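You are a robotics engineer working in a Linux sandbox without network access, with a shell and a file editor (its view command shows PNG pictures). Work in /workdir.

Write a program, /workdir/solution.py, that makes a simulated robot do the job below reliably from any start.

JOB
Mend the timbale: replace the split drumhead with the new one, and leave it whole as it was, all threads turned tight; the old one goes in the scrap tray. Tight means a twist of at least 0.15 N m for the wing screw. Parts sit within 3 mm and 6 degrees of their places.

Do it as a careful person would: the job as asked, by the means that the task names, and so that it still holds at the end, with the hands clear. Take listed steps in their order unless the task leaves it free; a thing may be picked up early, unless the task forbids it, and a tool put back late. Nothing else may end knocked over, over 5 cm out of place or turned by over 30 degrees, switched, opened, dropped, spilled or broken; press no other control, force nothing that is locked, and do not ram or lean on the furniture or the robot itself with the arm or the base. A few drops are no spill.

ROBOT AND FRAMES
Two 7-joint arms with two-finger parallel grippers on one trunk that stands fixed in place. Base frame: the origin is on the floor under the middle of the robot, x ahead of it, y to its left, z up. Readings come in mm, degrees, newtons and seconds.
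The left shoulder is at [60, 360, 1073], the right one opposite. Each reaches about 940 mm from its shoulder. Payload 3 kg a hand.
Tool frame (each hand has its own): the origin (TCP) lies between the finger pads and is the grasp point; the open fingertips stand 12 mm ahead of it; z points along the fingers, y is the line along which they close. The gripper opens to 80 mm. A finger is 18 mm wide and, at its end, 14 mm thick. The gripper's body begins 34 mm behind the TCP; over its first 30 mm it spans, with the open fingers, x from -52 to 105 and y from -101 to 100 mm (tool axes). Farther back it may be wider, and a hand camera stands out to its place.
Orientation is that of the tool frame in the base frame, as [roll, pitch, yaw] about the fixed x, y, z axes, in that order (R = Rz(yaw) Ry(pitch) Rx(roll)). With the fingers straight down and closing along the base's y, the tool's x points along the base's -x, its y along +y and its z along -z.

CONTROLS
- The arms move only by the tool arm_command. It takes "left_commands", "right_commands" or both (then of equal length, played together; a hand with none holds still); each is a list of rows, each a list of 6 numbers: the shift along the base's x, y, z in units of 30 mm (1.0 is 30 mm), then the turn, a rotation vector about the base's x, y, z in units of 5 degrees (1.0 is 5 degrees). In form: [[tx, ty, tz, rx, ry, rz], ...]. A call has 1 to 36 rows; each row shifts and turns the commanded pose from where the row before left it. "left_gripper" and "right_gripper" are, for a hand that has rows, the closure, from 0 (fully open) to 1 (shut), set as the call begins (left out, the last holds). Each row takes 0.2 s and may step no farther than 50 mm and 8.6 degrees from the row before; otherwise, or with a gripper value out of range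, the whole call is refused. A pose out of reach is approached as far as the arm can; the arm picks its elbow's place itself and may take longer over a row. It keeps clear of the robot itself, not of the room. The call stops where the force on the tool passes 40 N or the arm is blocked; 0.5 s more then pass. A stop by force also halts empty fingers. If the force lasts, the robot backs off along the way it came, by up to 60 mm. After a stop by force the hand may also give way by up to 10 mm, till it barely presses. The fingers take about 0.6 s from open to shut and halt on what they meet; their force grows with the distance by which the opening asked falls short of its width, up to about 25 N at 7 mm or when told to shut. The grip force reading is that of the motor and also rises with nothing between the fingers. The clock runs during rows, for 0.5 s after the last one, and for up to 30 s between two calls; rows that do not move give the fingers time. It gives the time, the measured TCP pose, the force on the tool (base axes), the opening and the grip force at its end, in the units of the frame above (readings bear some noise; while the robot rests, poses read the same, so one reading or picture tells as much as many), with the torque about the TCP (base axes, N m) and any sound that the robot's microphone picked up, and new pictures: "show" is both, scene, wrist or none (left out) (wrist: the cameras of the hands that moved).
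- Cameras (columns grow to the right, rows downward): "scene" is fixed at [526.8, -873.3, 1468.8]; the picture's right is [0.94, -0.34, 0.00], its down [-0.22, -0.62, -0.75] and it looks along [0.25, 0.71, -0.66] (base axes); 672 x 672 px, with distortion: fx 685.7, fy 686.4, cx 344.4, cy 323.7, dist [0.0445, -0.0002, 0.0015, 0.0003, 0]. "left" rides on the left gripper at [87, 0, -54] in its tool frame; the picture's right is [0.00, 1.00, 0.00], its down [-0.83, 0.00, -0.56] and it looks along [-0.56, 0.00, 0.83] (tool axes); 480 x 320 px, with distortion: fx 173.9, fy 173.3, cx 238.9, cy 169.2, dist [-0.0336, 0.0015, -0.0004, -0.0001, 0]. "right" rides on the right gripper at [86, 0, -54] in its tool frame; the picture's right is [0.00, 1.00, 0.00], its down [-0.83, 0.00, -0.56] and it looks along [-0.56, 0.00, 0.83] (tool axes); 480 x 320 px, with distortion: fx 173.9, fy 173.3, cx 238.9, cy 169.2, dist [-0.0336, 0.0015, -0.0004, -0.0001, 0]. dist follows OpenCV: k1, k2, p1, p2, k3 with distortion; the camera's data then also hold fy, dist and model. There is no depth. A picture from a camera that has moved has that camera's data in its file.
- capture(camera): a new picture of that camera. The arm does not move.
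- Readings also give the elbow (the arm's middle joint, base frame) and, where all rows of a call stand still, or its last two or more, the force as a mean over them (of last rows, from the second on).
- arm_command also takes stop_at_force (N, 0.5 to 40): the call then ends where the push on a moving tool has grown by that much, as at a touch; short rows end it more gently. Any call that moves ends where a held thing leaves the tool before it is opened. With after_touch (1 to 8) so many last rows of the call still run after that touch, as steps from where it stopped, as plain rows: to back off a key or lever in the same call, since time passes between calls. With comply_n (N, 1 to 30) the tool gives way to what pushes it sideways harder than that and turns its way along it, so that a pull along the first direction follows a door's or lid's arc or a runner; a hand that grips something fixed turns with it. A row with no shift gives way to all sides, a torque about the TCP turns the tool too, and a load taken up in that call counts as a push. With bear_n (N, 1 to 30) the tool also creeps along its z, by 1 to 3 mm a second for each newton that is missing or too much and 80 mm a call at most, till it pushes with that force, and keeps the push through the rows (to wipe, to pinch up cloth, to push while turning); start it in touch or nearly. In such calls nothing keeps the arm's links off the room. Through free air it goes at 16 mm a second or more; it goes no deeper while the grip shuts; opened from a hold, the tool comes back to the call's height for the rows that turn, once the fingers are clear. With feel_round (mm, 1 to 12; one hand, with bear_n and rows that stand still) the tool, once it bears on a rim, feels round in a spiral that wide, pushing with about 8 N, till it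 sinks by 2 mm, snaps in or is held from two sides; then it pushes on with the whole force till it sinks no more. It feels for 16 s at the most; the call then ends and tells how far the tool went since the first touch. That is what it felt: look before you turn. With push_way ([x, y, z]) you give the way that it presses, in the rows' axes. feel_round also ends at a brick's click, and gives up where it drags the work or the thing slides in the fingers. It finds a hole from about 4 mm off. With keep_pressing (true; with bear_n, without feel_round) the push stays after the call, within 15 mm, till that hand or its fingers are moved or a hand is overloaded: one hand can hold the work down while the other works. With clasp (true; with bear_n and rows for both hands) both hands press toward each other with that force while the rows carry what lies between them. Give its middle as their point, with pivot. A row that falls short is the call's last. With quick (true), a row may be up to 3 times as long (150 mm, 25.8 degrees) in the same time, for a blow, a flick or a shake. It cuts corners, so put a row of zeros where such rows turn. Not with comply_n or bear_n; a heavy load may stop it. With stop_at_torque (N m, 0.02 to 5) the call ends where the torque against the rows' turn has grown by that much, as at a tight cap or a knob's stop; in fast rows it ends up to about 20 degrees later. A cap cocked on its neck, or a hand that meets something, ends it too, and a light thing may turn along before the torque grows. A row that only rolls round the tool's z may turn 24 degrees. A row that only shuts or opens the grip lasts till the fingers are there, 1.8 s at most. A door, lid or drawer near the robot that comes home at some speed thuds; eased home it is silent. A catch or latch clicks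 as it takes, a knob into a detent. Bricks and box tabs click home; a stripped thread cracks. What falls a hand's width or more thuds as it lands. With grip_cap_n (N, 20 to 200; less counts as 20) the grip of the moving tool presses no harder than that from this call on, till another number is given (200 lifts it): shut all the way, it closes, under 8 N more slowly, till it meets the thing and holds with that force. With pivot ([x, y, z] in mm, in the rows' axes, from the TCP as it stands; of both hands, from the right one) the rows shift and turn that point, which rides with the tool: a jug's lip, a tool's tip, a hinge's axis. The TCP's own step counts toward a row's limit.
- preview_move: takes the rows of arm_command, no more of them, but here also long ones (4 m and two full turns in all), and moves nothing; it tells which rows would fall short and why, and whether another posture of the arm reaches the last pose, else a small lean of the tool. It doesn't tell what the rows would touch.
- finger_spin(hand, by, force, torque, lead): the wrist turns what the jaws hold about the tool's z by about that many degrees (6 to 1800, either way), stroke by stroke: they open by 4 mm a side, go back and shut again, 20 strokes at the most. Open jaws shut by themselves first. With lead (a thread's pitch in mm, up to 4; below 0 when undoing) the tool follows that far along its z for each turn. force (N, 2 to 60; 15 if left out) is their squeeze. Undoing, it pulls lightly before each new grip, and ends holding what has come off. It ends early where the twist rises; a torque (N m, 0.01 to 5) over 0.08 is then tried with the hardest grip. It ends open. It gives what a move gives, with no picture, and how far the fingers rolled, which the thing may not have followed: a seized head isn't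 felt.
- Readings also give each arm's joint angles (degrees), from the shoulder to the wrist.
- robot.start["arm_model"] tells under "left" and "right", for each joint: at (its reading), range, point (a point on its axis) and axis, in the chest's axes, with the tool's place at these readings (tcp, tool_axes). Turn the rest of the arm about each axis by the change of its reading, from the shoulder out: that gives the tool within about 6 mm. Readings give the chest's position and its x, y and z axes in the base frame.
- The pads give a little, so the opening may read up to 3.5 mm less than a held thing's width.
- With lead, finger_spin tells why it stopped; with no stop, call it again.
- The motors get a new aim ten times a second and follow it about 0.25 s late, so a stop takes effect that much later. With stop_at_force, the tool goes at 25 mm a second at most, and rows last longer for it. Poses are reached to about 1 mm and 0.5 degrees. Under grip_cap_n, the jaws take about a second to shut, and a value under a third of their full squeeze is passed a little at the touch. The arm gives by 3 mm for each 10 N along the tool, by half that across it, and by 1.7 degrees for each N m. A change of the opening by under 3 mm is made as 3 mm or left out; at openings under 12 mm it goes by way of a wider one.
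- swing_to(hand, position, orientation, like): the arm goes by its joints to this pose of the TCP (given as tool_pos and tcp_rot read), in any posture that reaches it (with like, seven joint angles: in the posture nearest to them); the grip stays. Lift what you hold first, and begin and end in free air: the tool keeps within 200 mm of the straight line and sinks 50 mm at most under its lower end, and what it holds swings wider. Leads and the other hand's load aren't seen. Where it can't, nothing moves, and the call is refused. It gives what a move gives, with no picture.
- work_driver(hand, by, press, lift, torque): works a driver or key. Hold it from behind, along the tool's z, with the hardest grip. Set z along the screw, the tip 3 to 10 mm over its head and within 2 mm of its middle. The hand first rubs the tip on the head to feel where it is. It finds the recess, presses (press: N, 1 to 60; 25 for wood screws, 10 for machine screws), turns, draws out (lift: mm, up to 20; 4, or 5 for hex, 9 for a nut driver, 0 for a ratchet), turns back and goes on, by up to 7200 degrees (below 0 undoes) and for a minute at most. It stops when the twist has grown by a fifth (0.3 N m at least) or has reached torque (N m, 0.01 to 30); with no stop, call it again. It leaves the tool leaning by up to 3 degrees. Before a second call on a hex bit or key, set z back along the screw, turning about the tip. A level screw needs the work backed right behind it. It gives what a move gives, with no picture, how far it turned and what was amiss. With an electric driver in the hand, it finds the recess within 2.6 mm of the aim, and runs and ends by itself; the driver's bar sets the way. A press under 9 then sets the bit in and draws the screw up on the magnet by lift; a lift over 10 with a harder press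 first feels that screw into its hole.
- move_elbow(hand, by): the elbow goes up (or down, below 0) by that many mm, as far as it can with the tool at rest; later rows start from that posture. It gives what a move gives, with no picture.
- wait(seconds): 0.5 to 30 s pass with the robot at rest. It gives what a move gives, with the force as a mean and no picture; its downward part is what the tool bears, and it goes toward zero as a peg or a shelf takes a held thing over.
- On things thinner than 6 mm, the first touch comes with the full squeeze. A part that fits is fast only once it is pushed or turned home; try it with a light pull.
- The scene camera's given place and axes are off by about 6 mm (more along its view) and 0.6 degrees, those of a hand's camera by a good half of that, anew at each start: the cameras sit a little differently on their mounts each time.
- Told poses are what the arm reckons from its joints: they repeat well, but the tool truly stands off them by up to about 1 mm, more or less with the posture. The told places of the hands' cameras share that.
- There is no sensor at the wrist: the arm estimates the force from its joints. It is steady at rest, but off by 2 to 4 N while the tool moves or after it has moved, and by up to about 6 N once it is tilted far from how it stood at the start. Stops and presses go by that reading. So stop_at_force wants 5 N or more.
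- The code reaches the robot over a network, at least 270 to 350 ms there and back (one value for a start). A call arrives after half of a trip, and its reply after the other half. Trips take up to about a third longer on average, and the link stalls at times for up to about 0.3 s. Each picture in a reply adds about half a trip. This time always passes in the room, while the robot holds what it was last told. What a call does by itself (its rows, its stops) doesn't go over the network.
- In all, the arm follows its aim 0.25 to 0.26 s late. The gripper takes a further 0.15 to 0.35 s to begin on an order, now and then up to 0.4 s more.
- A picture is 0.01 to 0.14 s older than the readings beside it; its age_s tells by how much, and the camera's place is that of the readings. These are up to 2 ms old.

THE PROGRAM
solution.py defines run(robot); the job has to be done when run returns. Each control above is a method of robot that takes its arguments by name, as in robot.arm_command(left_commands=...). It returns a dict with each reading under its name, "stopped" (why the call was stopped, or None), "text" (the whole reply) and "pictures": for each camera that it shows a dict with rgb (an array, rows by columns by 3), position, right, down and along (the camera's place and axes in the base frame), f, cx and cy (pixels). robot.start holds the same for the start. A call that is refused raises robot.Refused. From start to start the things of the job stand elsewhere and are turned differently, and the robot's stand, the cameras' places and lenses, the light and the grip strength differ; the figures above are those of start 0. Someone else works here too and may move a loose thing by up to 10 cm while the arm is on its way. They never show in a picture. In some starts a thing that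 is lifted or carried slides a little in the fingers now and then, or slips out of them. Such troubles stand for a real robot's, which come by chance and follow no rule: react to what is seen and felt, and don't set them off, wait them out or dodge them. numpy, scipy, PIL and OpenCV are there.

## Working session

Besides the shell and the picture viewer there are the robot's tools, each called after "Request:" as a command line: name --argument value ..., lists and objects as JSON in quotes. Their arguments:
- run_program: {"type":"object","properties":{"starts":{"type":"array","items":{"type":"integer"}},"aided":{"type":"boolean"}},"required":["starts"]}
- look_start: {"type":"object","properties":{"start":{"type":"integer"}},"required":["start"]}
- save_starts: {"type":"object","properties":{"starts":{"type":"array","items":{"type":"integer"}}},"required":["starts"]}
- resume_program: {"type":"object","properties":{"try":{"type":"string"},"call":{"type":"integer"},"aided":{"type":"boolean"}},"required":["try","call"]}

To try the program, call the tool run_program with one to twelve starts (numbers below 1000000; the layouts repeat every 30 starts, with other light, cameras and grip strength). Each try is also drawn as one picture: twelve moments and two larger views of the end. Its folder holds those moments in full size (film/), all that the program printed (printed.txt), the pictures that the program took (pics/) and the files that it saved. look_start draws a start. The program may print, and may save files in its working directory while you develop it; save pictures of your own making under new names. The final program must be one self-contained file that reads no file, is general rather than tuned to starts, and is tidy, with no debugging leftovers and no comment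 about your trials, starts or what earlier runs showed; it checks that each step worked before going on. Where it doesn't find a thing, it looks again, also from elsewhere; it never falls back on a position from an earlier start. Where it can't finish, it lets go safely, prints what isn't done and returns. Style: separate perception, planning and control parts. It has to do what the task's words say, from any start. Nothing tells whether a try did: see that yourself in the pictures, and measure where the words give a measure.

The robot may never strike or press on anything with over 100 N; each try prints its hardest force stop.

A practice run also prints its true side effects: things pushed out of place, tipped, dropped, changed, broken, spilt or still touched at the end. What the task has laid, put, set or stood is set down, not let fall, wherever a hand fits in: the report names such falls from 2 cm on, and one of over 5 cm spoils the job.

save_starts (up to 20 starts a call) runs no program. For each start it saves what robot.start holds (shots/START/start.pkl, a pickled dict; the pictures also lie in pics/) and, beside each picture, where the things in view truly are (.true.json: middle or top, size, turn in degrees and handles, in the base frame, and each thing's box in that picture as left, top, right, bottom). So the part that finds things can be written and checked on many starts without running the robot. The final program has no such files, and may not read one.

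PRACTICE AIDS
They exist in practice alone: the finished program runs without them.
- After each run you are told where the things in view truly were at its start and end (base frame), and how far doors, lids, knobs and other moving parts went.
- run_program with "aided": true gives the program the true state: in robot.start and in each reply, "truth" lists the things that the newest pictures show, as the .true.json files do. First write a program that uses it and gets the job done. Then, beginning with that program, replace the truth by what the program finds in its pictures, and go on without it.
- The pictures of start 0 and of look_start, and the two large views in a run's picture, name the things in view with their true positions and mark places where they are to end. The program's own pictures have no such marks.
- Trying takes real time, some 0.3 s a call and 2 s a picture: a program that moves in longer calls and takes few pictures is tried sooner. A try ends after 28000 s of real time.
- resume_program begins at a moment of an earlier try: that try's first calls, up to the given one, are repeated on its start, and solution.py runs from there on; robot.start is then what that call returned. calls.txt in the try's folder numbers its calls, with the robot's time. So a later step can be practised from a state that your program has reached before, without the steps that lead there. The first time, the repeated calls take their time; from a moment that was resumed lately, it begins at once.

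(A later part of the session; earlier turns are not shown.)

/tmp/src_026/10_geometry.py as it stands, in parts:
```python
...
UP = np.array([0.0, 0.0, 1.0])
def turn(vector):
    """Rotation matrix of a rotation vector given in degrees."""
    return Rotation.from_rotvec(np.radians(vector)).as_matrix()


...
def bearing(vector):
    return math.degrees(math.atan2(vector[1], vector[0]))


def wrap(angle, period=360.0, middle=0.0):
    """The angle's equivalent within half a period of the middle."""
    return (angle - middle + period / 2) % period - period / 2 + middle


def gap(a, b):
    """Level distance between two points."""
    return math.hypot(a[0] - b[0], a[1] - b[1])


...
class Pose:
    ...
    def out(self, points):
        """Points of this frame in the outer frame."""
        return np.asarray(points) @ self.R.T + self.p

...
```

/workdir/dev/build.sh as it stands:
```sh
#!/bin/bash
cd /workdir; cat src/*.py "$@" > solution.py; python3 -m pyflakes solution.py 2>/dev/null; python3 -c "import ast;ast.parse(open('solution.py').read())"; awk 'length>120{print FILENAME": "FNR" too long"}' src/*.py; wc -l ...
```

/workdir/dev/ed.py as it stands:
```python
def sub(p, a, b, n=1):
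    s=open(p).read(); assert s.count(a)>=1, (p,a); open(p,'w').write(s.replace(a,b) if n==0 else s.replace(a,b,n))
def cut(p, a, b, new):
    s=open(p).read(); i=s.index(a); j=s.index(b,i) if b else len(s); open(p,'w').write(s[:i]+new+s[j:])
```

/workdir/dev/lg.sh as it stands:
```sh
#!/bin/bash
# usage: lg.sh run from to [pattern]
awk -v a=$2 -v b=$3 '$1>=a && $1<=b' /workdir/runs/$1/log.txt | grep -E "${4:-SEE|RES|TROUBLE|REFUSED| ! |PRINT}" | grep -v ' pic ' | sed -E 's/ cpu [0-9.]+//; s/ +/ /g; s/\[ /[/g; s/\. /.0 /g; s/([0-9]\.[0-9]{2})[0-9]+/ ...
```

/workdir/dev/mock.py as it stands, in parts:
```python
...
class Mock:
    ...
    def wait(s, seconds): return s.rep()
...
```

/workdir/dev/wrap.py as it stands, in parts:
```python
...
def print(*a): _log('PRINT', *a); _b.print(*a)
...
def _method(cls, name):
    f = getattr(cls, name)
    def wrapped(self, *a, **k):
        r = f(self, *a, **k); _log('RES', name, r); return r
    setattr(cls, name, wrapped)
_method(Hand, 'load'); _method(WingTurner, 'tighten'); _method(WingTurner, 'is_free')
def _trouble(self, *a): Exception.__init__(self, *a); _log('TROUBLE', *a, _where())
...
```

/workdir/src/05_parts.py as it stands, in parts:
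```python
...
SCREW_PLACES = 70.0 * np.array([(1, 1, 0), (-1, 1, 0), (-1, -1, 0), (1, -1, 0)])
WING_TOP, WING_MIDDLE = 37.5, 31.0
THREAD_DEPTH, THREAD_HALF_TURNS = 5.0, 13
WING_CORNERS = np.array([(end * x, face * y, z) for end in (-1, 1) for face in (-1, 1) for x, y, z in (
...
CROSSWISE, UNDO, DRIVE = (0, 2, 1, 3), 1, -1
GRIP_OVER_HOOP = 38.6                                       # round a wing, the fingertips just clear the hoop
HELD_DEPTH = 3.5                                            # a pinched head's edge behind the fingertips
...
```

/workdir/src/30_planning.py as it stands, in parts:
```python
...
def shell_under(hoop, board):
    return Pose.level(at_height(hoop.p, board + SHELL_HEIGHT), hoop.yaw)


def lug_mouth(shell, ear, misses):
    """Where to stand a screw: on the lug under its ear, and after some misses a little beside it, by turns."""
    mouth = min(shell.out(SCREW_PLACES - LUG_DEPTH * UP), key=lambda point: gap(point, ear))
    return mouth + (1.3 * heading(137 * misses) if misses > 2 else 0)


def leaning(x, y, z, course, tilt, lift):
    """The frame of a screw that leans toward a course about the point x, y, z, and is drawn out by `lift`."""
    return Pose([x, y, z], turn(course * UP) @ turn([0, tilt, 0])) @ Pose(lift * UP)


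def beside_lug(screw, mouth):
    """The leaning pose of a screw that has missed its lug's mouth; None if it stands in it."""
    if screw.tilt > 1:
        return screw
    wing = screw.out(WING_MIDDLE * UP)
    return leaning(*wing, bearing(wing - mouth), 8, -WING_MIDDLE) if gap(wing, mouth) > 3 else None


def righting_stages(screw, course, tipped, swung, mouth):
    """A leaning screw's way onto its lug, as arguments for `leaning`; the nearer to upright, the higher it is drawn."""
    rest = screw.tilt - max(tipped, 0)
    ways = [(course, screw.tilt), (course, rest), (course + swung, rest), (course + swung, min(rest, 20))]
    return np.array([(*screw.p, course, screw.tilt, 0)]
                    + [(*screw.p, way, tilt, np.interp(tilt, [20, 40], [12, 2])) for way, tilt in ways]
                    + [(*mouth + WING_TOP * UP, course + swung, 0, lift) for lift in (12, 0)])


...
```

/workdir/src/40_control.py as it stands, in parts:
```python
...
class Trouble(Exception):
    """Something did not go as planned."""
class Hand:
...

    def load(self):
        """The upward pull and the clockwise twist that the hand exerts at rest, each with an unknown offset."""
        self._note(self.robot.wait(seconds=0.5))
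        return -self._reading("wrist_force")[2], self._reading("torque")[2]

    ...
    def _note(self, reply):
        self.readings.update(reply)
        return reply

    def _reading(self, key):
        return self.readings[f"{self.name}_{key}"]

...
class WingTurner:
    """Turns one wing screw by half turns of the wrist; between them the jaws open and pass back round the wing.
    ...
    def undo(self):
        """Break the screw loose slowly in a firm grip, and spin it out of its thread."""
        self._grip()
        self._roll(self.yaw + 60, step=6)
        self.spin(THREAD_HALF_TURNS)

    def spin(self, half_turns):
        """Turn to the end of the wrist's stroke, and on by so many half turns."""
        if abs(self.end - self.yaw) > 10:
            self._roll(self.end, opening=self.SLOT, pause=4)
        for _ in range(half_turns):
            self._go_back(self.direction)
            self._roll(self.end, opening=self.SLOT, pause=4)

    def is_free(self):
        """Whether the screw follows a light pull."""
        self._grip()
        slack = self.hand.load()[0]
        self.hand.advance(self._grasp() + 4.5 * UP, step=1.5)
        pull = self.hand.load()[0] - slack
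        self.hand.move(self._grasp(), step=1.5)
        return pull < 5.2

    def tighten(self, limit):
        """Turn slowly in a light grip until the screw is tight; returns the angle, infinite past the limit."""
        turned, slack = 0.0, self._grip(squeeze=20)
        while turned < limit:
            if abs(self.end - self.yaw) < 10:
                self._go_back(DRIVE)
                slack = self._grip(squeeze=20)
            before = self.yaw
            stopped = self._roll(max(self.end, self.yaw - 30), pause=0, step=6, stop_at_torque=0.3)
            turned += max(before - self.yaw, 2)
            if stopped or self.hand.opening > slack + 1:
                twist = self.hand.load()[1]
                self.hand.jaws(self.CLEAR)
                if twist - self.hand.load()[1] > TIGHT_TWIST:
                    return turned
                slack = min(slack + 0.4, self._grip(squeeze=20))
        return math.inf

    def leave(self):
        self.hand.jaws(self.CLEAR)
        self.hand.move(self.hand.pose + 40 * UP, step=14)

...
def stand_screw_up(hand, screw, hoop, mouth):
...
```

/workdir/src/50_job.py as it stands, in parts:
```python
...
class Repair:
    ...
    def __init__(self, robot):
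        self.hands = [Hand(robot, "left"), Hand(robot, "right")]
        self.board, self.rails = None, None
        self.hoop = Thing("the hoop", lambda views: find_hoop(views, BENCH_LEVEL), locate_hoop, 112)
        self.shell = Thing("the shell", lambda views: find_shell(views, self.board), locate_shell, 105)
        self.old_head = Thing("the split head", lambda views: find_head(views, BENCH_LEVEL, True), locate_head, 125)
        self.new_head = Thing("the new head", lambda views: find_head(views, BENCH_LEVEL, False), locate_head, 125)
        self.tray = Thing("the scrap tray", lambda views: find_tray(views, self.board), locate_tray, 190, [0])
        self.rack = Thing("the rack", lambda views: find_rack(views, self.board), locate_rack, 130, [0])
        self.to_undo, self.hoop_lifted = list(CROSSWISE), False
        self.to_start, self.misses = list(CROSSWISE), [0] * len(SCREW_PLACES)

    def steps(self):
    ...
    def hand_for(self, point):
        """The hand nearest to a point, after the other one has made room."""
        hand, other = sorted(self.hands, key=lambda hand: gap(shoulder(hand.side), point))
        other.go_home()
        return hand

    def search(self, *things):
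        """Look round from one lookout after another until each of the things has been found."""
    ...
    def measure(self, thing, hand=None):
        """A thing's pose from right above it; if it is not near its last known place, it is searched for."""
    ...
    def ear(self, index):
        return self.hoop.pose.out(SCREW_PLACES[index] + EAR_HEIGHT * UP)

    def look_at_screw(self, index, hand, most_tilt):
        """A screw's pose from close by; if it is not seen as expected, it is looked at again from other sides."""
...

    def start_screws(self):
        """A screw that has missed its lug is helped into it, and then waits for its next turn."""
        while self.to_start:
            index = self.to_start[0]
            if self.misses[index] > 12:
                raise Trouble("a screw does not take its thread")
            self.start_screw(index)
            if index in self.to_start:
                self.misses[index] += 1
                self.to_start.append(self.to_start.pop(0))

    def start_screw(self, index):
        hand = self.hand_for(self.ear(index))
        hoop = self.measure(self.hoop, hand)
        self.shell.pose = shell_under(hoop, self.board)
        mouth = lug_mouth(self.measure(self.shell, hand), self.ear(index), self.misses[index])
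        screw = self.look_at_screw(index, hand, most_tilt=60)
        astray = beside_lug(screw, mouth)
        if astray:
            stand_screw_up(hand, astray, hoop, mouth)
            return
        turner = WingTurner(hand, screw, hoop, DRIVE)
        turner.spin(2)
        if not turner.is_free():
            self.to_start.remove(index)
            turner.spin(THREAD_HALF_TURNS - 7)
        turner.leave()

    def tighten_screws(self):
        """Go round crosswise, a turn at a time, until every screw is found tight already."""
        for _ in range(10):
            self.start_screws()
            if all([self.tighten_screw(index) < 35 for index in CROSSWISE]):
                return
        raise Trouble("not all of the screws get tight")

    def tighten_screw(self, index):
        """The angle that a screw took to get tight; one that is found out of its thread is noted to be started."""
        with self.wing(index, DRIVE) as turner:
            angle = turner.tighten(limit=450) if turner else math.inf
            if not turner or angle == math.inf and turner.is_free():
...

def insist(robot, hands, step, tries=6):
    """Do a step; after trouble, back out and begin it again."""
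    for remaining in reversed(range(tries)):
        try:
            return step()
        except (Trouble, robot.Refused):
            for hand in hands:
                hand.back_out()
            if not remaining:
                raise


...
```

Request:
resume_program --try "027_start26" --call 43 --aided true

```text
start 26: the program ran to its end; ended at 634 s after 244 calls; force stops 0; side effects: none; picture: runs/032_start26/film.png
truly, at the start (base frame, mm): new drumhead middle [825.0, 290.0, 784.0], turned -90.0 degrees; drum hoop middle [710.0, -30.0, 843.0], turned -90.0 degrees; wing screw middle [780.0, -100.0, 834.0], turned -90.0 degrees; wing screw middle [780.0, 40.0, 834.0], turned -90.0 degrees; wing screw middle [640.0, 40.0, 835.0], turned -90.0 degrees; wing screw middle [640.0, -100.0, 835.0], turned -90.0 degrees; split drumhead middle [710.0, -30.0, 836.0], turned -90.0 degrees; scrap tray top [820.0, -355.0, 753.0], turned -90.0 degrees; timbale shell middle [710.0, -30.0, 794.0], turned -90.0 degrees
truly, at the end (base frame, mm): new drumhead middle [825.0, 290.0, 784.0], turned -90.0 degrees; drum hoop middle [710.0, -30.0, 843.0], turned -90.0 degrees; wing screw middle [780.0, -100.0, 834.0], turned -90.0 degrees; wing screw middle [781.0, 40.0, 837.0], turned 16.0 degrees; wing screw middle [641.0, 40.0, 835.0], turned -90.0 degrees; wing screw middle [640.0, -100.0, 835.0], turned -90.0 degrees; split drumhead middle [710.0, -30.0, 835.0], turned -90.0 degrees; scrap tray top [820.0, -355.0, 753.0], turned -90.0 degrees; blue synth lead middle [736.0, 555.0, 742.0]
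FAILED put the split head in the scrap tray the split head cannot be made out
```

Request:
resume_program --try "027_start26" --call 243 --aided true

```text
start 26: the program ran to its end; ended at 770 s after 42 calls; force stops 0; side effects: none; picture: runs/033_start26/film.png
truly, at the start (base frame, mm): new drumhead middle [825.0, 290.0, 784.0], turned -90.0 degrees; drum hoop middle [710.0, -30.0, 843.0], turned -90.0 degrees; wing screw middle [780.0, -100.0, 834.0], turned -90.0 degrees; wing screw middle [780.0, 40.0, 834.0], turned -90.0 degrees; wing screw middle [640.0, 40.0, 835.0], turned -90.0 degrees; wing screw middle [640.0, -100.0, 835.0], turned -90.0 degrees; split drumhead middle [710.0, -30.0, 836.0], turned -90.0 degrees; scrap tray top [820.0, -355.0, 753.0], turned -90.0 degrees; timbale shell middle [710.0, -30.0, 794.0], turned -90.0 degrees
truly, at the end (base frame, mm): new drumhead middle [825.0, 290.0, 784.0], turned -90.0 degrees; drum hoop middle [711.0, 78.0, 813.0], turned -74.0 degrees; wing screw middle [796.0, 59.0, 845.0], turned 173.0 degrees; wing screw middle [747.0, 158.0, 767.0], turned -151.0 degrees; wing screw middle [628.0, 119.0, 778.0], turned 168.0 degrees; wing screw middle [735.0, 173.0, 756.0], turned 101.0 degrees; split drumhead middle [708.0, -17.0, 835.0], turned -91.0 degrees; scrap tray top [820.0, -355.0, 753.0], turned -90.0 degrees; timbale shell middle [708.0, -19.0, 794.0], turned -91.0 degrees; drum board middle [760.0, -30.0, 759.0], turned -90.0 degrees; scrap tray middle [820.0, -355.0, 760.0], turned -90.0 degrees
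CRASH          ~~~~^^^
  File "solution.py", line 1438, in run
    repair.measure(repair.hoop)
    ~~~~~~~~~~~~~~^^^^^^^^^^^^^
  File "solution.py", line 1237, in measure
    self.search(thing)
    ~~~~~~~~~~~^^^^^^^
  File "solution.py", line 1231, in search
    raise Trouble(" and ".join(thing.name for thing in things if not thing.pose) + " cannot be seen")
<run_path>.Trouble: the hoop cannot be seen
```

```bash
cd /workdir && dev/build.sh dev/wrap.py
```

```text
1480 solution.py
```

Request:
run_program --starts '[100,101,102,103,104,105,106,107,108,109]' --aided false

```text
start 100: the program ran to its end; ended at 2247 s after 903 calls; force stops 0; side effects: none; picture: runs/034_start100/film.png
truly, at the start (base frame, mm): new drumhead middle [825.0, 290.0, 784.0], turned -90.0 degrees; drum hoop middle [710.0, -30.0, 843.0], turned -90.0 degrees; wing screw middle [780.0, -100.0, 834.0], turned -90.0 degrees; wing screw middle [780.0, 40.0, 834.0], turned -90.0 degrees; wing screw middle [640.0, 40.0, 835.0], turned -90.0 degrees; wing screw middle [640.0, -100.0, 835.0], turned -90.0 degrees; split drumhead middle [710.0, -30.0, 836.0], turned -90.0 degrees; scrap tray top [820.0, -355.0, 753.0], turned -90.0 degrees; scrap tray middle [820.0, -355.0, 760.0], turned -90.0 degrees; timbale shell middle [710.0, -30.0, 794.0], turned -90.0 degrees
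truly, at the end (base frame, mm): new drumhead middle [712.0, -30.0, 835.0], turned -116.0 degrees; drum hoop middle [712.0, -29.0, 843.0], turned -90.0 degrees; wing screw middle [783.0, -99.0, 834.0], turned 62.0 degrees; wing screw middle [782.0, 41.0, 834.0], turned 118.0 degrees; wing screw middle [642.0, 41.0, 834.0], turned -31.0 degrees; wing screw middle [643.0, -99.0, 834.0], turned -41.0 degrees; split drumhead middle [826.0, -351.0, 758.0], turned -134.0 degrees; scrap tray top [821.0, -355.0, 753.0], turned -90.0 degrees; blue synth lead middle [736.0, 555.0, 742.0]
The timbale is mended.

start 101: the program ran to its end; ended at 2132 s after 825 calls; force stops 0; side effects: td shell was pushed out of place; picture: runs/034_start101/film.png
truly, at the start (base frame, mm): new drumhead middle [825.0, 240.0, 784.0], turned -90.0 degrees; drum hoop middle [710.0, -80.0, 843.0], turned -90.0 degrees; wing screw middle [780.0, -150.0, 834.0], turned -90.0 degrees; wing screw middle [780.0, -10.0, 834.0], turned -90.0 degrees; wing screw middle [640.0, -10.0, 835.0], turned -90.0 degrees; wing screw middle [640.0, -150.0, 835.0], turned -90.0 degrees; split drumhead middle [710.0, -80.0, 836.0], turned -90.0 degrees; scrap tray top [820.0, -405.0, 753.0], turned -90.0 degrees; timbale shell middle [710.0, -80.0, 794.0], turned -90.0 degrees; drum board middle [760.0, -80.0, 759.0], turned -90.0 degrees
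truly, at the end (base frame, mm): new drumhead middle [687.0, 37.0, 836.0], turned 149.0 degrees; drum hoop middle [688.0, 36.0, 843.0], turned 171.0 degrees; wing screw middle [608.0, -21.0, 835.0], turned 149.0 degrees; wing screw middle [746.0, -44.0, 834.0], turned 145.0 degrees; wing screw middle [769.0, 94.0, 834.0], turned 117.0 degrees; wing screw middle [631.0, 117.0, 835.0], turned 152.0 degrees; split drumhead middle [824.0, -402.0, 758.0], turned -134.0 degrees; scrap tray top [820.0, -404.0, 753.0], turned -90.0 degrees; blue synth lead middle [736.0, 505.0, 742.0]
Stopped because a wing screw does not turn. Not done: turn the screws tight.

start 102: the program ran to its end; ended at 2242 s after 825 calls; force stops 0; side effects: td shell was pushed out of place; picture: runs/034_start102/film.png
truly, at the start (base frame, mm): new drumhead middle [825.0, 290.0, 784.0], turned -90.0 degrees; drum hoop middle [710.0, -30.0, 843.0], turned -90.0 degrees; wing screw middle [780.0, -100.0, 834.0], turned -90.0 degrees; wing screw middle [780.0, 40.0, 834.0], turned -90.0 degrees; wing screw middle [640.0, 40.0, 835.0], turned -90.0 degrees; wing screw middle [640.0, -100.0, 835.0], turned -90.0 degrees; split drumhead middle [710.0, -30.0, 836.0], turned -90.0 degrees; scrap tray top [820.0, -355.0, 753.0], turned -90.0 degrees; timbale shell middle [710.0, -30.0, 794.0], turned -90.0 degrees; drum board middle [760.0, -30.0, 759.0], turned -90.0 degrees; scrap tray middle [820.0, -355.0, 760.0], turned -90.0 degrees
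truly, at the end (base frame, mm): new drumhead middle [892.0, -44.0, 836.0], turned 148.0 degrees; drum hoop middle [891.0, -45.0, 843.0], turned 173.0 degrees; wing screw middle [813.0, -104.0, 834.0], turned -138.0 degrees; wing screw middle [952.0, -123.0, 835.0], turned 163.0 degrees; wing screw middle [970.0, 16.0, 835.0], turned -164.0 degrees; wing screw middle [831.0, 34.0, 835.0], turned 159.0 degrees; split drumhead middle [824.0, -354.0, 758.0], turned -134.0 degrees; scrap tray top [821.0, -354.0, 753.0], turned -90.0 degrees; blue synth lead middle [736.0, 555.0, 742.0]
Stopped because the right hand cannot reach its goal. Not done: turn the screws tight.

start 103: the program ran to its end; ended at 2397 s after 918 calls; force stops 0; side effects: td shell was pushed out of place; picture: runs/034_start103/film.png
truly, at the start (base frame, mm): new drumhead middle [825.0, 290.0, 784.0], turned -90.0 degrees; drum hoop middle [710.0, -30.0, 843.0], turned -90.0 degrees; wing screw middle [780.0, -100.0, 834.0], turned -90.0 degrees; wing screw middle [780.0, 40.0, 834.0], turned -90.0 degrees; wing screw middle [640.0, 40.0, 835.0], turned -90.0 degrees; wing screw middle [640.0, -100.0, 835.0], turned -90.0 degrees; split drumhead middle [710.0, -30.0, 836.0], turned -90.0 degrees; scrap tray top [820.0, -355.0, 753.0], turned -90.0 degrees; timbale shell middle [710.0, -30.0, 794.0], turned -90.0 degrees; drum board middle [760.0, -30.0, 759.0], turned -90.0 degrees
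truly, at the end (base frame, mm): new drumhead middle [645.0, 75.0, 836.0], turned 140.0 degrees; drum hoop middle [645.0, 73.0, 843.0], turned 163.0 degrees; wing screw middle [558.0, 27.0, 835.0], turned 111.0 degrees; wing screw middle [691.0, -14.0, 834.0], turned 178.0 degrees; wing screw middle [732.0, 120.0, 835.0], turned -79.0 degrees; wing screw middle [599.0, 161.0, 835.0], turned 149.0 degrees; split drumhead middle [827.0, -345.0, 758.0], turned -134.0 degrees; scrap tray top [818.0, -352.0, 753.0], turned -90.0 degrees
Stopped because a wing screw does not turn. Not done: turn the screws tight.

start 104: the program ran to its end; ended at 2516 s after 971 calls; force stops 0; side effects: td shell was pushed out of place; picture: runs/034_start104/film.png
truly, at the start (base frame, mm): new drumhead middle [825.0, 290.0, 784.0], turned -90.0 degrees; drum hoop middle [710.0, -30.0, 843.0], turned -90.0 degrees; wing screw middle [780.0, -100.0, 834.0], turned -90.0 degrees; wing screw middle [780.0, 40.0, 834.0], turned -90.0 degrees; wing screw middle [640.0, 40.0, 835.0], turned -90.0 degrees; wing screw middle [640.0, -100.0, 835.0], turned -90.0 degrees; split drumhead middle [710.0, -30.0, 836.0], turned -90.0 degrees; scrap tray top [820.0, -355.0, 753.0], turned -90.0 degrees; timbale shell middle [710.0, -30.0, 794.0], turned -90.0 degrees; scrap tray middle [820.0, -355.0, 760.0], turned -90.0 degrees; drum board middle [760.0, -30.0, 759.0], turned -90.0 degrees
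truly, at the end (base frame, mm): new drumhead middle [770.0, 128.0, 835.0], turned 122.0 degrees; drum hoop middle [770.0, 128.0, 843.0], turned 151.0 degrees; wing screw middle [675.0, 100.0, 835.0], turned 133.0 degrees; wing screw middle [798.0, 32.0, 834.0], turned -129.0 degrees; wing screw middle [866.0, 154.0, 834.0], turned 128.0 degrees; wing screw middle [744.0, 222.0, 835.0], turned 104.0 degrees; split drumhead middle [826.0, -346.0, 758.0], turned -135.0 degrees; scrap tray top [821.0, -351.0, 753.0], turned -90.0 degrees
Stopped because a wing screw does not turn. Not done: turn the screws tight.

start 105: the program ran to its end; ended at 2287 s after 870 calls; force stops 0; side effects: td shell was pushed out of place; picture: runs/034_start105/film.png
truly, at the start (base frame, mm): new drumhead middle [825.0, 290.0, 784.0], turned -90.0 degrees; drum hoop middle [710.0, -30.0, 843.0], turned -90.0 degrees; wing screw middle [780.0, -100.0, 834.0], turned -90.0 degrees; wing screw middle [780.0, 40.0, 834.0], turned -90.0 degrees; wing screw middle [640.0, 40.0, 835.0], turned -90.0 degrees; wing screw middle [640.0, -100.0, 835.0], turned -90.0 degrees; split drumhead middle [710.0, -30.0, 836.0], turned -90.0 degrees; scrap tray top [820.0, -355.0, 753.0], turned -90.0 degrees; scrap tray middle [820.0, -355.0, 760.0], turned -90.0 degrees; timbale shell middle [710.0, -30.0, 794.0], turned -90.0 degrees
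truly, at the end (base frame, mm): new drumhead middle [656.0, 70.0, 836.0], turned 146.0 degrees; drum hoop middle [657.0, 69.0, 843.0], turned 168.0 degrees; wing screw middle [574.0, 15.0, 835.0], turned 146.0 degrees; wing screw middle [711.0, -14.0, 834.0], turned -170.0 degrees; wing screw middle [740.0, 123.0, 834.0], turned -87.0 degrees; wing screw middle [603.0, 152.0, 835.0], turned 154.0 degrees; split drumhead middle [825.0, -351.0, 758.0], turned -135.0 degrees; scrap tray top [820.0, -354.0, 753.0], turned -90.0 degrees; blue synth lead middle [736.0, 555.0, 742.0]
Stopped because a wing screw does not turn. Not done: turn the screws tight.

start 106: the program ran to its end; ended at 2474 s after 986 calls; force stops 0; side effects: td shell was pushed out of place; picture: runs/034_start106/film.png
truly, at the start (base frame, mm): new drumhead middle [825.0, 240.0, 784.0], turned -90.0 degrees; drum hoop middle [710.0, -80.0, 843.0], turned -90.0 degrees; wing screw middle [780.0, -150.0, 834.0], turned -90.0 degrees; wing screw middle [780.0, -10.0, 834.0], turned -90.0 degrees; wing screw middle [640.0, -10.0, 835.0], turned -90.0 degrees; wing screw middle [640.0, -150.0, 835.0], turned -90.0 degrees; split drumhead middle [710.0, -80.0, 836.0], turned -90.0 degrees; scrap tray top [820.0, -405.0, 753.0], turned -90.0 degrees; timbale shell middle [710.0, -80.0, 794.0], turned -90.0 degrees
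truly, at the end (base frame, mm): new drumhead middle [801.0, -60.0, 836.0], turned -158.0 degrees; drum hoop middle [801.0, -59.0, 843.0], turned -136.0 degrees; wing screw middle [800.0, -157.0, 834.0], turned -112.0 degrees; wing screw middle [901.0, -59.0, 835.0], turned -147.0 degrees; wing screw middle [803.0, 41.0, 835.0], turned -176.0 degrees; wing screw middle [703.0, -57.0, 835.0], turned -156.0 degrees; split drumhead middle [827.0, -399.0, 758.0], turned -134.0 degrees; scrap tray top [822.0, -404.0, 753.0], turned -90.0 degrees; blue synth lead middle [736.0, 505.0, 742.0]
Stopped because the shell cannot be made out. Not done: turn the screws tight.

start 107: the program ran to its end; ended at 2207 s after 861 calls; force stops 0; side effects: td shell was pushed out of place; picture: runs/034_start107/film.png
truly, at the start (base frame, mm): new drumhead middle [825.0, 340.0, 784.0], turned -90.0 degrees; drum hoop middle [710.0, 20.0, 843.0], turned -90.0 degrees; wing screw middle [780.0, -50.0, 834.0], turned -90.0 degrees; wing screw middle [780.0, 90.0, 834.0], turned -90.0 degrees; wing screw middle [640.0, 90.0, 835.0], turned -90.0 degrees; wing screw middle [640.0, -50.0, 835.0], turned -90.0 degrees; split drumhead middle [710.0, 20.0, 836.0], turned -90.0 degrees; scrap tray top [820.0, -305.0, 753.0], turned -90.0 degrees; scrap tray middle [820.0, -305.0, 760.0], turned -90.0 degrees; timbale shell middle [710.0, 20.0, 794.0], turned -90.0 degrees; orange synth lead middle [736.0, -565.0, 742.0]
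truly, at the end (base frame, mm): new drumhead middle [764.0, 56.0, 836.0], turned -165.0 degrees; drum hoop middle [765.0, 55.0, 843.0], turned -138.0 degrees; wing screw middle [760.0, -44.0, 834.0], turned -157.0 degrees; wing screw middle [863.0, 51.0, 835.0], turned -168.0 degrees; wing screw middle [768.0, 154.0, 835.0], turned -108.0 degrees; wing screw middle [665.0, 59.0, 835.0], turned -148.0 degrees; split drumhead middle [826.0, -302.0, 758.0], turned -133.0 degrees; scrap tray top [820.0, -304.0, 753.0], turned -90.0 degrees; orange synth lead middle [736.0, -565.0, 742.0]
Stopped because a wing screw does not turn. Not done: turn the screws tight.

start 108: the program ran to its end; ended at 2437 s after 953 calls; force stops 0; side effects: none; picture: runs/034_start108/film.png
truly, at the start (base frame, mm): new drumhead middle [825.0, 290.0, 784.0], turned -90.0 degrees; drum hoop middle [710.0, -30.0, 843.0], turned -90.0 degrees; wing screw middle [780.0, -100.0, 834.0], turned -90.0 degrees; wing screw middle [780.0, 40.0, 834.0], turned -90.0 degrees; wing screw middle [640.0, 40.0, 835.0], turned -90.0 degrees; wing screw middle [640.0, -100.0, 835.0], turned -90.0 degrees; split drumhead middle [710.0, -30.0, 836.0], turned -90.0 degrees; scrap tray top [820.0, -355.0, 753.0], turned -90.0 degrees; timbale shell middle [710.0, -30.0, 794.0], turned -90.0 degrees; drum board middle [760.0, -30.0, 759.0], turned -90.0 degrees
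truly, at the end (base frame, mm): new drumhead middle [711.0, -33.0, 835.0], turned -116.0 degrees; drum hoop middle [711.0, -33.0, 843.0], turned -93.0 degrees; wing screw middle [777.0, -106.0, 834.0], turned 50.0 degrees; wing screw middle [784.0, 34.0, 834.0], turned 92.0 degrees; wing screw middle [644.0, 41.0, 834.0], turned -36.0 degrees; wing screw middle [637.0, -99.0, 835.0], turned -39.0 degrees; split drumhead middle [827.0, -350.0, 758.0], turned -135.0 degrees; scrap tray top [821.0, -355.0, 753.0], turned -90.0 degrees
The timbale is mended.

start 109: the program ran to its end; ended at 2495 s after 1084 calls; force stops 0; side effects: none; picture: runs/034_start109/film.png
truly, at the start (base frame, mm): new drumhead middle [825.0, 290.0, 784.0], turned -90.0 degrees; drum hoop middle [710.0, -30.0, 843.0], turned -90.0 degrees; wing screw middle [780.0, -100.0, 834.0], turned -90.0 degrees; wing screw middle [780.0, 40.0, 834.0], turned -90.0 degrees; wing screw middle [640.0, 40.0, 835.0], turned -90.0 degrees; wing screw middle [640.0, -100.0, 835.0], turned -90.0 degrees; split drumhead middle [710.0, -30.0, 836.0], turned -90.0 degrees; scrap tray top [820.0, -355.0, 753.0], turned -90.0 degrees; timbale shell middle [710.0, -30.0, 794.0], turned -90.0 degrees; scrap tray middle [820.0, -355.0, 760.0], turned -90.0 degrees
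truly, at the end (base frame, mm): new drumhead middle [707.0, -29.0, 835.0], turned -117.0 degrees; drum hoop middle [707.0, -30.0, 843.0], turned -93.0 degrees; wing screw middle [774.0, -103.0, 834.0], turned 42.0 degrees; wing screw middle [780.0, 37.0, 834.0], turned 75.0 degrees; wing screw middle [640.0, 44.0, 834.0], turned -48.0 degrees; wing screw middle [634.0, -96.0, 834.0], turned -7.0 degrees; split drumhead middle [823.0, -353.0, 758.0], turned -134.0 degrees; scrap tray top [821.0, -354.0, 753.0], turned -90.0 degrees; blue synth lead middle [736.0, 555.0, 742.0]
The timbale is mended.
```

```bash
cd /workdir; for s in 101 102 105 107; do echo "== $s"; W=150 dev/lg.sh 034_start$s 480 1100 'RES (tighten|is_free)|TROUBLE| ! .*(spin|_go_back)|SEE locate_hoop' | sed 's/ q \[.*\] / /; s/DR.*//' | awk '/locate_hoop/{k=$5" "$6; if(!(p!="" && ($5-px)^2<0)){ } ; n++; if(n%3)next} {print}' | head -32; done
```

```text
== 101
 507 1347.0 RES is_free False
 549 1454.4 RES tighten inf
 554 1461.1 RES is_free True
 584 1530.9 RES tighten inf
 589 1537.6 RES is_free False
 619 1609.9 RES tighten inf
 624 1617.1 RES is_free False
 654 1688.6 RES tighten inf
 659 1695.7 RES is_free False
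 684 1756.2 ! spin>_roll>roll r [784.5,-17.5,869.5] [179.7,1.2,-165.3] o 11.2 F [-1.0,-2.6,0.7] Tz 0.22 stopped in row 11 (rig
 684 1756.2 TROUBLE a wing screw does not turn tighten_screws>start_screws>start_screw>spin>_roll>_trouble
 693 1773.2 SEE locate_hoop [710.7 -84.4 831.6] yaw -3.3 tilt 0.0 
 708 1817.9 ! spin>_roll>roll r [785.2,-19.1,870.0] [179.5,0.7,160.3] o 8.3 F [-1.3,-1.1,-0.5] Tz -0.19 stopped in row 15 (rig
 708 1817.9 TROUBLE a wing screw does not turn tighten_screws>start_screws>start_screw>spin>_roll>_trouble
 745 1923.8 TROUBLE the right hand cannot reach its goal tighten_screws>start_screws>start_screw>stand_screw_up>advance>_check_arrival>_trouble
 754 1941.0 SEE locate_hoop [706.0 43.5 832.0 ] yaw 6.9 tilt 0.5 
 771 1991.8 ! spin>_roll>roll l [767.5,121.0,871.1] [179.8,-0.2,117.5] o 9.9 F [-1.8,-0.6,-1.2] Tz 0.13 stopped in row 9 (le
 771 1991.8 TROUBLE a wing screw does not turn tighten_screws>start_screws>start_screw>spin>_roll>_trouble
 797 2058.0 ! spin>_roll>roll l [771.4,125.9,870.8] [-179.9,-0.3,42.7] o 8.6 F [-0.7,0.2,0.6] Tz 0.27 stopped in row 12 (l
 797 2058.0 TROUBLE a wing screw does not turn tighten_screws>start_screws>start_screw>spin>_roll>_trouble
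 821 2119.6 ! spin>_roll>roll l [774.4,110.0,871.2] [179.7,-0.3,26.5] o 8.6 F [0.6,0.2,0.8] Tz -0.18 stopped in row 9 (lef
 821 2119.6 TROUBLE a wing screw does not turn tighten_screws>start_screws>start_screw>spin>_roll>_trouble
== 102
 518 1444.8 RES is_free False
 563 1569.0 RES tighten inf
 568 1576.4 RES is_free False
 600 1653.2 RES tighten inf
 605 1660.4 RES is_free False
 637 1737.3 RES tighten inf
 642 1745.1 RES is_free False
 674 1819.2 RES tighten inf
 679 1826.4 RES is_free True
 707 1902.0 TROUBLE the fingers do not hold a wing screw tighten_screws>start_screws>start_screw>is_free>_grip>_trouble
 716 1921.6 SEE locate_hoop None 
 764 2076.5 TROUBLE the fingers do not hold a wing screw tighten_screws>start_screws>start_screw>is_free>_grip>_trouble
 781 2128.4 TROUBLE the right hand cannot reach its goal tighten_screws>start_screws>start_screw>look_at_screw>survey>move>_check_arrival>_trouble
 788 2139.9 SEE locate_hoop [890.1 -44.2 830.0 ] yaw -8.0 tilt 1.8 
 795 2165.0 TROUBLE the right hand cannot reach its goal tighten_screws>start_screws>start_screw>look_at_screw>survey>move>_check_arrival>_trouble
 809 2201.3 TROUBLE the right hand cannot reach its goal tighten_screws>start_screws>start_screw>look_at_screw>survey>move>_check_arrival>_trouble
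 823 2236.1 TROUBLE the right hand cannot reach its goal tighten_screws>start_screws>start_screw>look_at_screw>survey>move>_check_arrival>_trouble
== 105
 496 1334.6 RES is_free False
 542 1458.9 RES is_free False
 585 1576.2 RES tighten inf
 590 1583.3 RES is_free True
 622 1659.2 RES tighten inf
 627 1665.8 RES is_free False
 660 1741.3 RES tighten inf
 665 1748.4 RES is_free False
 697 1819.9 RES tighten inf
 702 1827.1 RES is_free False
 729 1902.6 ! spin>_roll>roll l [778.6,30.2,870.7] [179.8,0.0,20.4] o 8.2 F [-1.2,0.3,2.2] Tz 0.09 stopped in row 12 (left 
 729 1902.6 TROUBLE a wing screw does not turn tighten_screws>start_screws>start_screw>spin>_roll>_trouble
 739 1929.7 SEE locate_hoop None 
 769 2019.3 ! spin>_roll>roll l [761.3,168.7,870.1] [179.6,-0.2,52.5] o 10.6 F [2.6,3.3,0.9] Tz 0.18 stopped in row 12 (lef
 769 2019.3 TROUBLE a wing screw does not turn tighten_screws>start_screws>start_screw>spin>_roll>_trouble
 793 2085.7 ! spin>_roll>roll l [761.7,170.2,871.4] [-179.7,-0.1,29.4] o 8.6 F [0.8,2.0,0.8] Tz -0.19 stopped in row 14 (
 793 2085.7 TROUBLE a wing screw does not turn tighten_screws>start_screws>start_screw>spin>_roll>_trouble
 803 2111.7 SEE locate_hoop [687.8 82.8 832.3] yaw 2.2 tilt 0.6 
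 818 2154.6 ! spin>_roll>roll l [758.3,159.4,871.3] [180.0,-0.4,28.1] o 8.9 F [-0.1,-0.8,-0.3] Tz -0.14 stopped in row 8 (
 818 2154.6 TROUBLE a wing screw does not turn tighten_screws>start_screws>start_screw>spin>_roll>_trouble
 842 2215.7 ! spin>_roll>roll l [754.3,149.7,871.6] [180.0,-0.5,27.2] o 10.6 F [-0.1,3.0,-0.6] Tz -0.12 stopped in row 8 (
 842 2215.7 TROUBLE a wing screw does not turn tighten_screws>start_screws>start_screw>spin>_roll>_trouble
 866 2275.9 ! spin>_roll>roll l [748.5,138.3,871.5] [-179.9,-0.5,26.5] o 8.9 F [-0.2,1.9,2.3] Tz -0.08 stopped in row 8 (l
 866 2275.9 TROUBLE a wing screw does not turn tighten_screws>start_screws>start_screw>spin>_roll>_trouble
== 107
 518 1398.5 RES is_free False
 563 1516.4 RES tighten inf
 568 1523.2 RES is_free False
 600 1593.8 RES tighten inf
 605 1600.7 RES is_free False
 637 1674.8 RES tighten inf
 642 1682.1 RES is_free False
 674 1752.2 RES tighten inf
 679 1759.3 RES is_free True
 706 1831.0 ! spin>_roll>roll r [779.7,-46.8,870.5] [180.0,-0.1,158.0] o 9.7 F [1.8,-1.2,0.0] Tz 0.14 stopped in row 12 (right
 706 1831.0 TROUBLE a wing screw does not turn tighten_screws>start_screws>start_screw>spin>_roll>_trouble
 715 1850.4 SEE locate_hoop [767.7 50.4 831.9] yaw 40.4 tilt 1.1 
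 766 1963.4 TROUBLE the shell cannot be made out tighten_screws>start_screws>start_screw>measure>_trouble
 789 2027.4 ! spin>_roll>roll l [866.1,38.0,888.6] [169.0,18.7,126.4] o 8.3 F [1.3,-3.4,2.1] Tz 0.15 stopped in row 9 (left
 789 2027.4 TROUBLE a wing screw does not turn tighten_screws>start_screws>start_screw>spin>_roll>_trouble
 798 2045.0 SEE locate_hoop [768.5 51.3 832.4] yaw 39.8 tilt 0.6 
 812 2082.6 TROUBLE the left hand cannot reach its goal tighten_screws>start_screws>start_screw>stand_screw_up>advance>_check_arrival>_trouble
 834 2134.4 TROUBLE the left hand cannot reach its goal tighten_screws>start_screws>start_screw>stand_screw_up>advance>_check_arrival>_trouble
 857 2193.7 ! spin>_roll>roll l [866.3,37.1,884.3] [160.1,8.6,90.1] o 9.7 F [2.9,-3.5,3.4] Tz 0.07 stopped in row 9 (left han
 857 2193.7 TROUBLE a wing screw does not turn tighten_screws>start_screws>start_screw>spin>_roll>_trouble
```

```bash
cd /workdir && cat > dev/pulls.py <<'EOF'
import sys,glob,re
for d in sorted(glob.glob('/workdir/runs/%s*'%sys.argv[1])):
    L=open(d+'/log.txt').read().split('\n'); out=[]; loads=[]; zs=[]; ctx=''
    for l in L:
        if 'is_free>load' in l:
            zs.append(float(re.search(r'\[[^,]+,[^,]+, *([0-9.]+)\]',l).group(1))); ctx='T' if 'tighten_screw>is_free' in l else 'S' if 'start_screw>' in l else 'U'
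        if 'RES load' in l: loads.append(float(re.search(r'\((-?[0-9.e-]+)',l).group(1)))
        if 'RES is_free' in l and ctx!='U': out.append('%s%.1f/%.1f'%(ctx,loads[-1]-loads[-2],zs[-1]-zs[-2]))
    print(d[-8:],' '.join(out))
EOF
python3 dev/pulls.py 034; python3 dev/pulls.py 021; for s in 100 108 109; do grep -E "RES tighten|TROUBLE" runs/034_start$s/log.txt | awk '{printf "%s ", ($4=="tighten"? substr($5,1,5) : "TR")}'; echo; done; for s in 19 22 23 24 27 29; do grep -E "RES tighten|TROUBLE" runs/021_start$s/log.txt | awk '{printf "%s ", ($4=="tighten"? substr($5,1,5) : "TR")}'; echo; done
```

```text
start100 S6.6/1.1 S8.3/0.7 S8.4/0.8 S7.2/0.1 T6.5/0.0 T6.2/0.6 T7.3/-0.3 T8.7/2.4
start101 S8.8/0.9 S8.2/1.8 S8.3/2.2 S8.3/0.9 T1.4/1.2 T8.3/0.4 T8.1/1.7 T7.4/1.8
start102 S8.4/1.4 S8.6/2.1 S9.5/0.1 S7.6/0.5 T6.2/1.6 T8.0/0.3 T9.4/1.5 T2.4/2.1
start103 S8.3/1.7 S7.4/0.7 S6.1/2.0 S6.8/1.7 T3.3/2.7 T9.9/0.3 T8.6/2.0 T1.3/2.5
start104 S7.9/2.4 S7.4/0.6 S7.8/1.5 S11.5/1.7 T4.9/2.9 T5.3/1.7 T9.5/2.2 T6.7/1.7
start105 S8.4/2.7 S7.3/1.8 S8.3/1.5 S9.9/1.5 T1.6/2.2 T5.9/0.1 T7.9/2.2 T6.1/3.3
start106 S6.9/1.4 S7.6/2.2 S9.7/1.4 S7.6/2.4 T6.2/2.2 T8.6/1.0 T6.6/1.8 T2.9/2.6
start107 S6.9/0.7 S8.8/1.0 S5.8/0.0 S8.0/2.1 T8.8/1.4 T5.6/0.9 T8.5/3.5 T4.5/1.7
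start108 S6.2/2.2 S7.9/2.5 S8.2/0.6 S8.3/1.3 T8.0/1.6 T6.0/1.3 T7.6/1.2 T8.1/1.6
start109 S8.2/1.7 S9.9/3.6 S8.6/-0.1 S8.9/3.0 T8.8/0.1 T8.3/2.1 T9.4/1.6 T9.6/1.9
_start19 S8.9/0.1 S7.8/2.2 S7.8/2.9 S7.6/0.6
_start20 
_start22 S8.1/0.0 S7.5/1.4 S8.6/1.5 S9.5/0.5
_start23 S6.8/1.9 S7.5/0.7 S9.1/1.5 S8.3/0.8
_start24 S7.3/2.3 S8.7/1.6 S5.0/2.5 S5.8/1.7 S8.2/0.2
_start25 
_start26 
_start27 S8.5/1.9 S10.4/1.8 S9.4/1.6 S5.7/1.8
_start28 
_start29 S6.0/1.5 S7.4/2.4 S9.1/1.4 S7.2/1.4
inf inf inf inf 146.3 278.3 320.5 189.5 5.274 9.469 2.525 22.95 
inf inf inf inf 199.9 260.2 338.1 200.4 2.0 5.876 2.0 5.200 
inf inf inf inf 228.9 258.9 324.1 219.5 2.0 2.0 23.91 21.99 
None None None None 168.7 286.2 358.9 128.8 2.0 2.0 2.0 4.0 
TR None None None None 30.32 262.0 330.5 131.4 4.0 2.0 2.926 2.0 
None None None None 173.8 257.7 473.0 155.9 2.0 2.0 11.09 6.800 
TR None None None 144.9 225.3 342.7 256.9 5.019 17.70 15.40 2.028 2.403 
TR TR TR None None TR 170.4 257.4 None None 4.299 2.0 48.56 187.9 2.0 2.0 4.900 5.800 
None None None None 170.2 258.1 328.5 194.1 6.600 2.0 4.0 4.5 
```

```bash
cd /workdir && python3 - <<'EOF'
exec(open('dev/ed.py').read())
C='src/40_control.py'; J='src/50_job.py'; P='src/30_planning.py'
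cut(C,'    def is_free','    def tighten','')
sub(C,'''        """The upward pull and the clockwise twist that the hand exerts at rest, each with an unknown offset."""
        self._note(self.robot.wait(seconds=0.5))
        return -self._reading("wrist_force")[2], self._reading("torque")[2]''','''        """The clockwise twist that the hand exerts at rest, with an unknown offset."""
        self._note(self.robot.wait(seconds=0.5))
        return self._reading("torque")[2]''')
sub(C,'def load(self)','def twist(self)')
sub(C,'self.hand.load()[1]','self.hand.twist()',0)
sub(C,'self.spin(THREAD_HALF_TURNS)','self.spin(HALF_TURNS_OUT)')
sub('src/05_parts.py','THREAD_DEPTH, THREAD_HALF_TURNS = 5.0, 13','THREAD_DEPTH, THREAD_ANGLE = 5.0, 2300.0')
sub('src/05_parts.py','GRIP_OVER_HOOP =','''HALF_TURNS_OUT, HALF_TURNS_IN = 14, 8                       # quick turns: more than a thread takes, and well less
ROUND_ANGLE = 450.0                                         # how far a screw is tightened before the next one
GRIP_OVER_HOOP =''')
cut(P,'def beside_lug','def righting_stages','''def beside_lug(screw, mouth, leeway):
    """The leaning pose of a screw that has missed its lug's mouth; None if it stands in it."""
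    if screw.tilt > 1:
        return screw
    wing = screw.out(WING_MIDDLE * UP)
    return leaning(*wing, bearing(wing - mouth), 8, -WING_MIDDLE) if gap(wing, mouth) >= leeway else None


''')
sub(J,'''        self.to_start, self.misses = list(CROSSWISE), [0] * len(SCREW_PLACES)
''','''        self.to_start = list(CROSSWISE)
        self.misses, self.turned = dict.fromkeys(CROSSWISE, 0), dict.fromkeys(CROSSWISE, 0.0)
''')
cut(J,'    def start_screws','def insist','''    def start_screws(self):
        """A screw that has missed its lug is helped into it, and then waits for its next turn."""
        while self.to_start:
            index = self.to_start[0]
            if self.misses[index] > 12:
                raise Trouble("a screw does not find its lug")
            self.start_screw(index)
            if index in self.to_start:
                self.misses[index] += 1
                self.to_start.append(self.to_start.pop(0))

    def start_screw(self, index):
        hand = self.hand_for(self.ear(index))
        hoop = self.measure(self.hoop, hand)
        self.shell.pose = shell_under(hoop, self.board)
        mouth = lug_mouth(self.measure(self.shell, hand), self.ear(index), self.misses[index])
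        screw = self.look_at_screw(index, hand, most_tilt=60)
        astray = beside_lug(screw, mouth, leeway=0 if self.turns_idly(index) else 3)
        if astray:
            stand_screw_up(hand, astray, hoop, mouth)
            self.turned[index] = 0
            return
        self.to_start.remove(index)
        if not self.turned[index]:
            turner = WingTurner(hand, screw, hoop, DRIVE)
            self.turned[index] = 180 * HALF_TURNS_IN
            turner.spin(HALF_TURNS_IN)
            turner.leave()

    def turns_idly(self, index):
        return self.turned[index] > 1.5 * THREAD_ANGLE

    def tighten_screws(self):
        """Go round crosswise, a turn or so at a time, until every screw is found tight already."""
        for _ in range(16):
            self.start_screws()
            if all([self.tighten_screw(index) for index in CROSSWISE]):
                return
        raise Trouble("not all of the screws get tight")

    def tighten_screw(self, index):
        """Returns whether the screw was tight already; one that proves to be out of its thread is started again."""
        with self.wing(index, DRIVE) as turner:
            angle = turner.tighten(ROUND_ANGLE) if turner else ROUND_ANGLE
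        if angle >= ROUND_ANGLE:
            self.turned[index] += angle
            if not turner or self.turns_idly(index):
                self.to_start.append(index)
        return angle < 35


''')
sub(C,'until the screw is tight; returns the angle, infinite past the limit.','until the screw is tight or the limit is passed; returns the angle.')
sub(C,'        return math.inf','        return turned')
sub('dev/wrap.py',"_method(Hand, 'load'); _method(WingTurner, 'tighten'); _method(WingTurner, 'is_free')","_method(Hand, 'twist'); _method(WingTurner, 'tighten')")
EOF
dev/build.sh; python3 dev/mock.py; for s in 100 101 102 103 104 105 106 107 108 109; do echo "$s: $(awk '/tighten_screws/{exit} /TROUBLE/{print $1, $NF, $4,$5,$6,$7,$8,$9,$10}' runs/034_start$s/log.txt | sed 's/>_trouble//; s/>_check_arrival//' | tr '\n' ';') standups $(awk '/tighten_screws/{exit} /stand_screw_up>follow/{n++} END{print n+0}' runs/034_start$s/log.txt) clear_foot $(grep -c 'clear_foot>stand_screw_up>follow' runs/034_start$s/log.txt)"; done
```

```text
1415 solution.py
The timbale is mended.
591 1338.8000000001064
100:  standups 1 clear_foot 0
101:  standups 0 clear_foot 0
102:  standups 0 clear_foot 0
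103:  standups 3 clear_foot 0
104: 294 seat_new_head the new head does not sit level; standups 3 clear_foot 0
105:  standups 1 clear_foot 0
106:  standups 0 clear_foot 0
107:  standups 0 clear_foot 0
108:  standups 2 clear_foot 0
109:  standups 0 clear_foot 0
```

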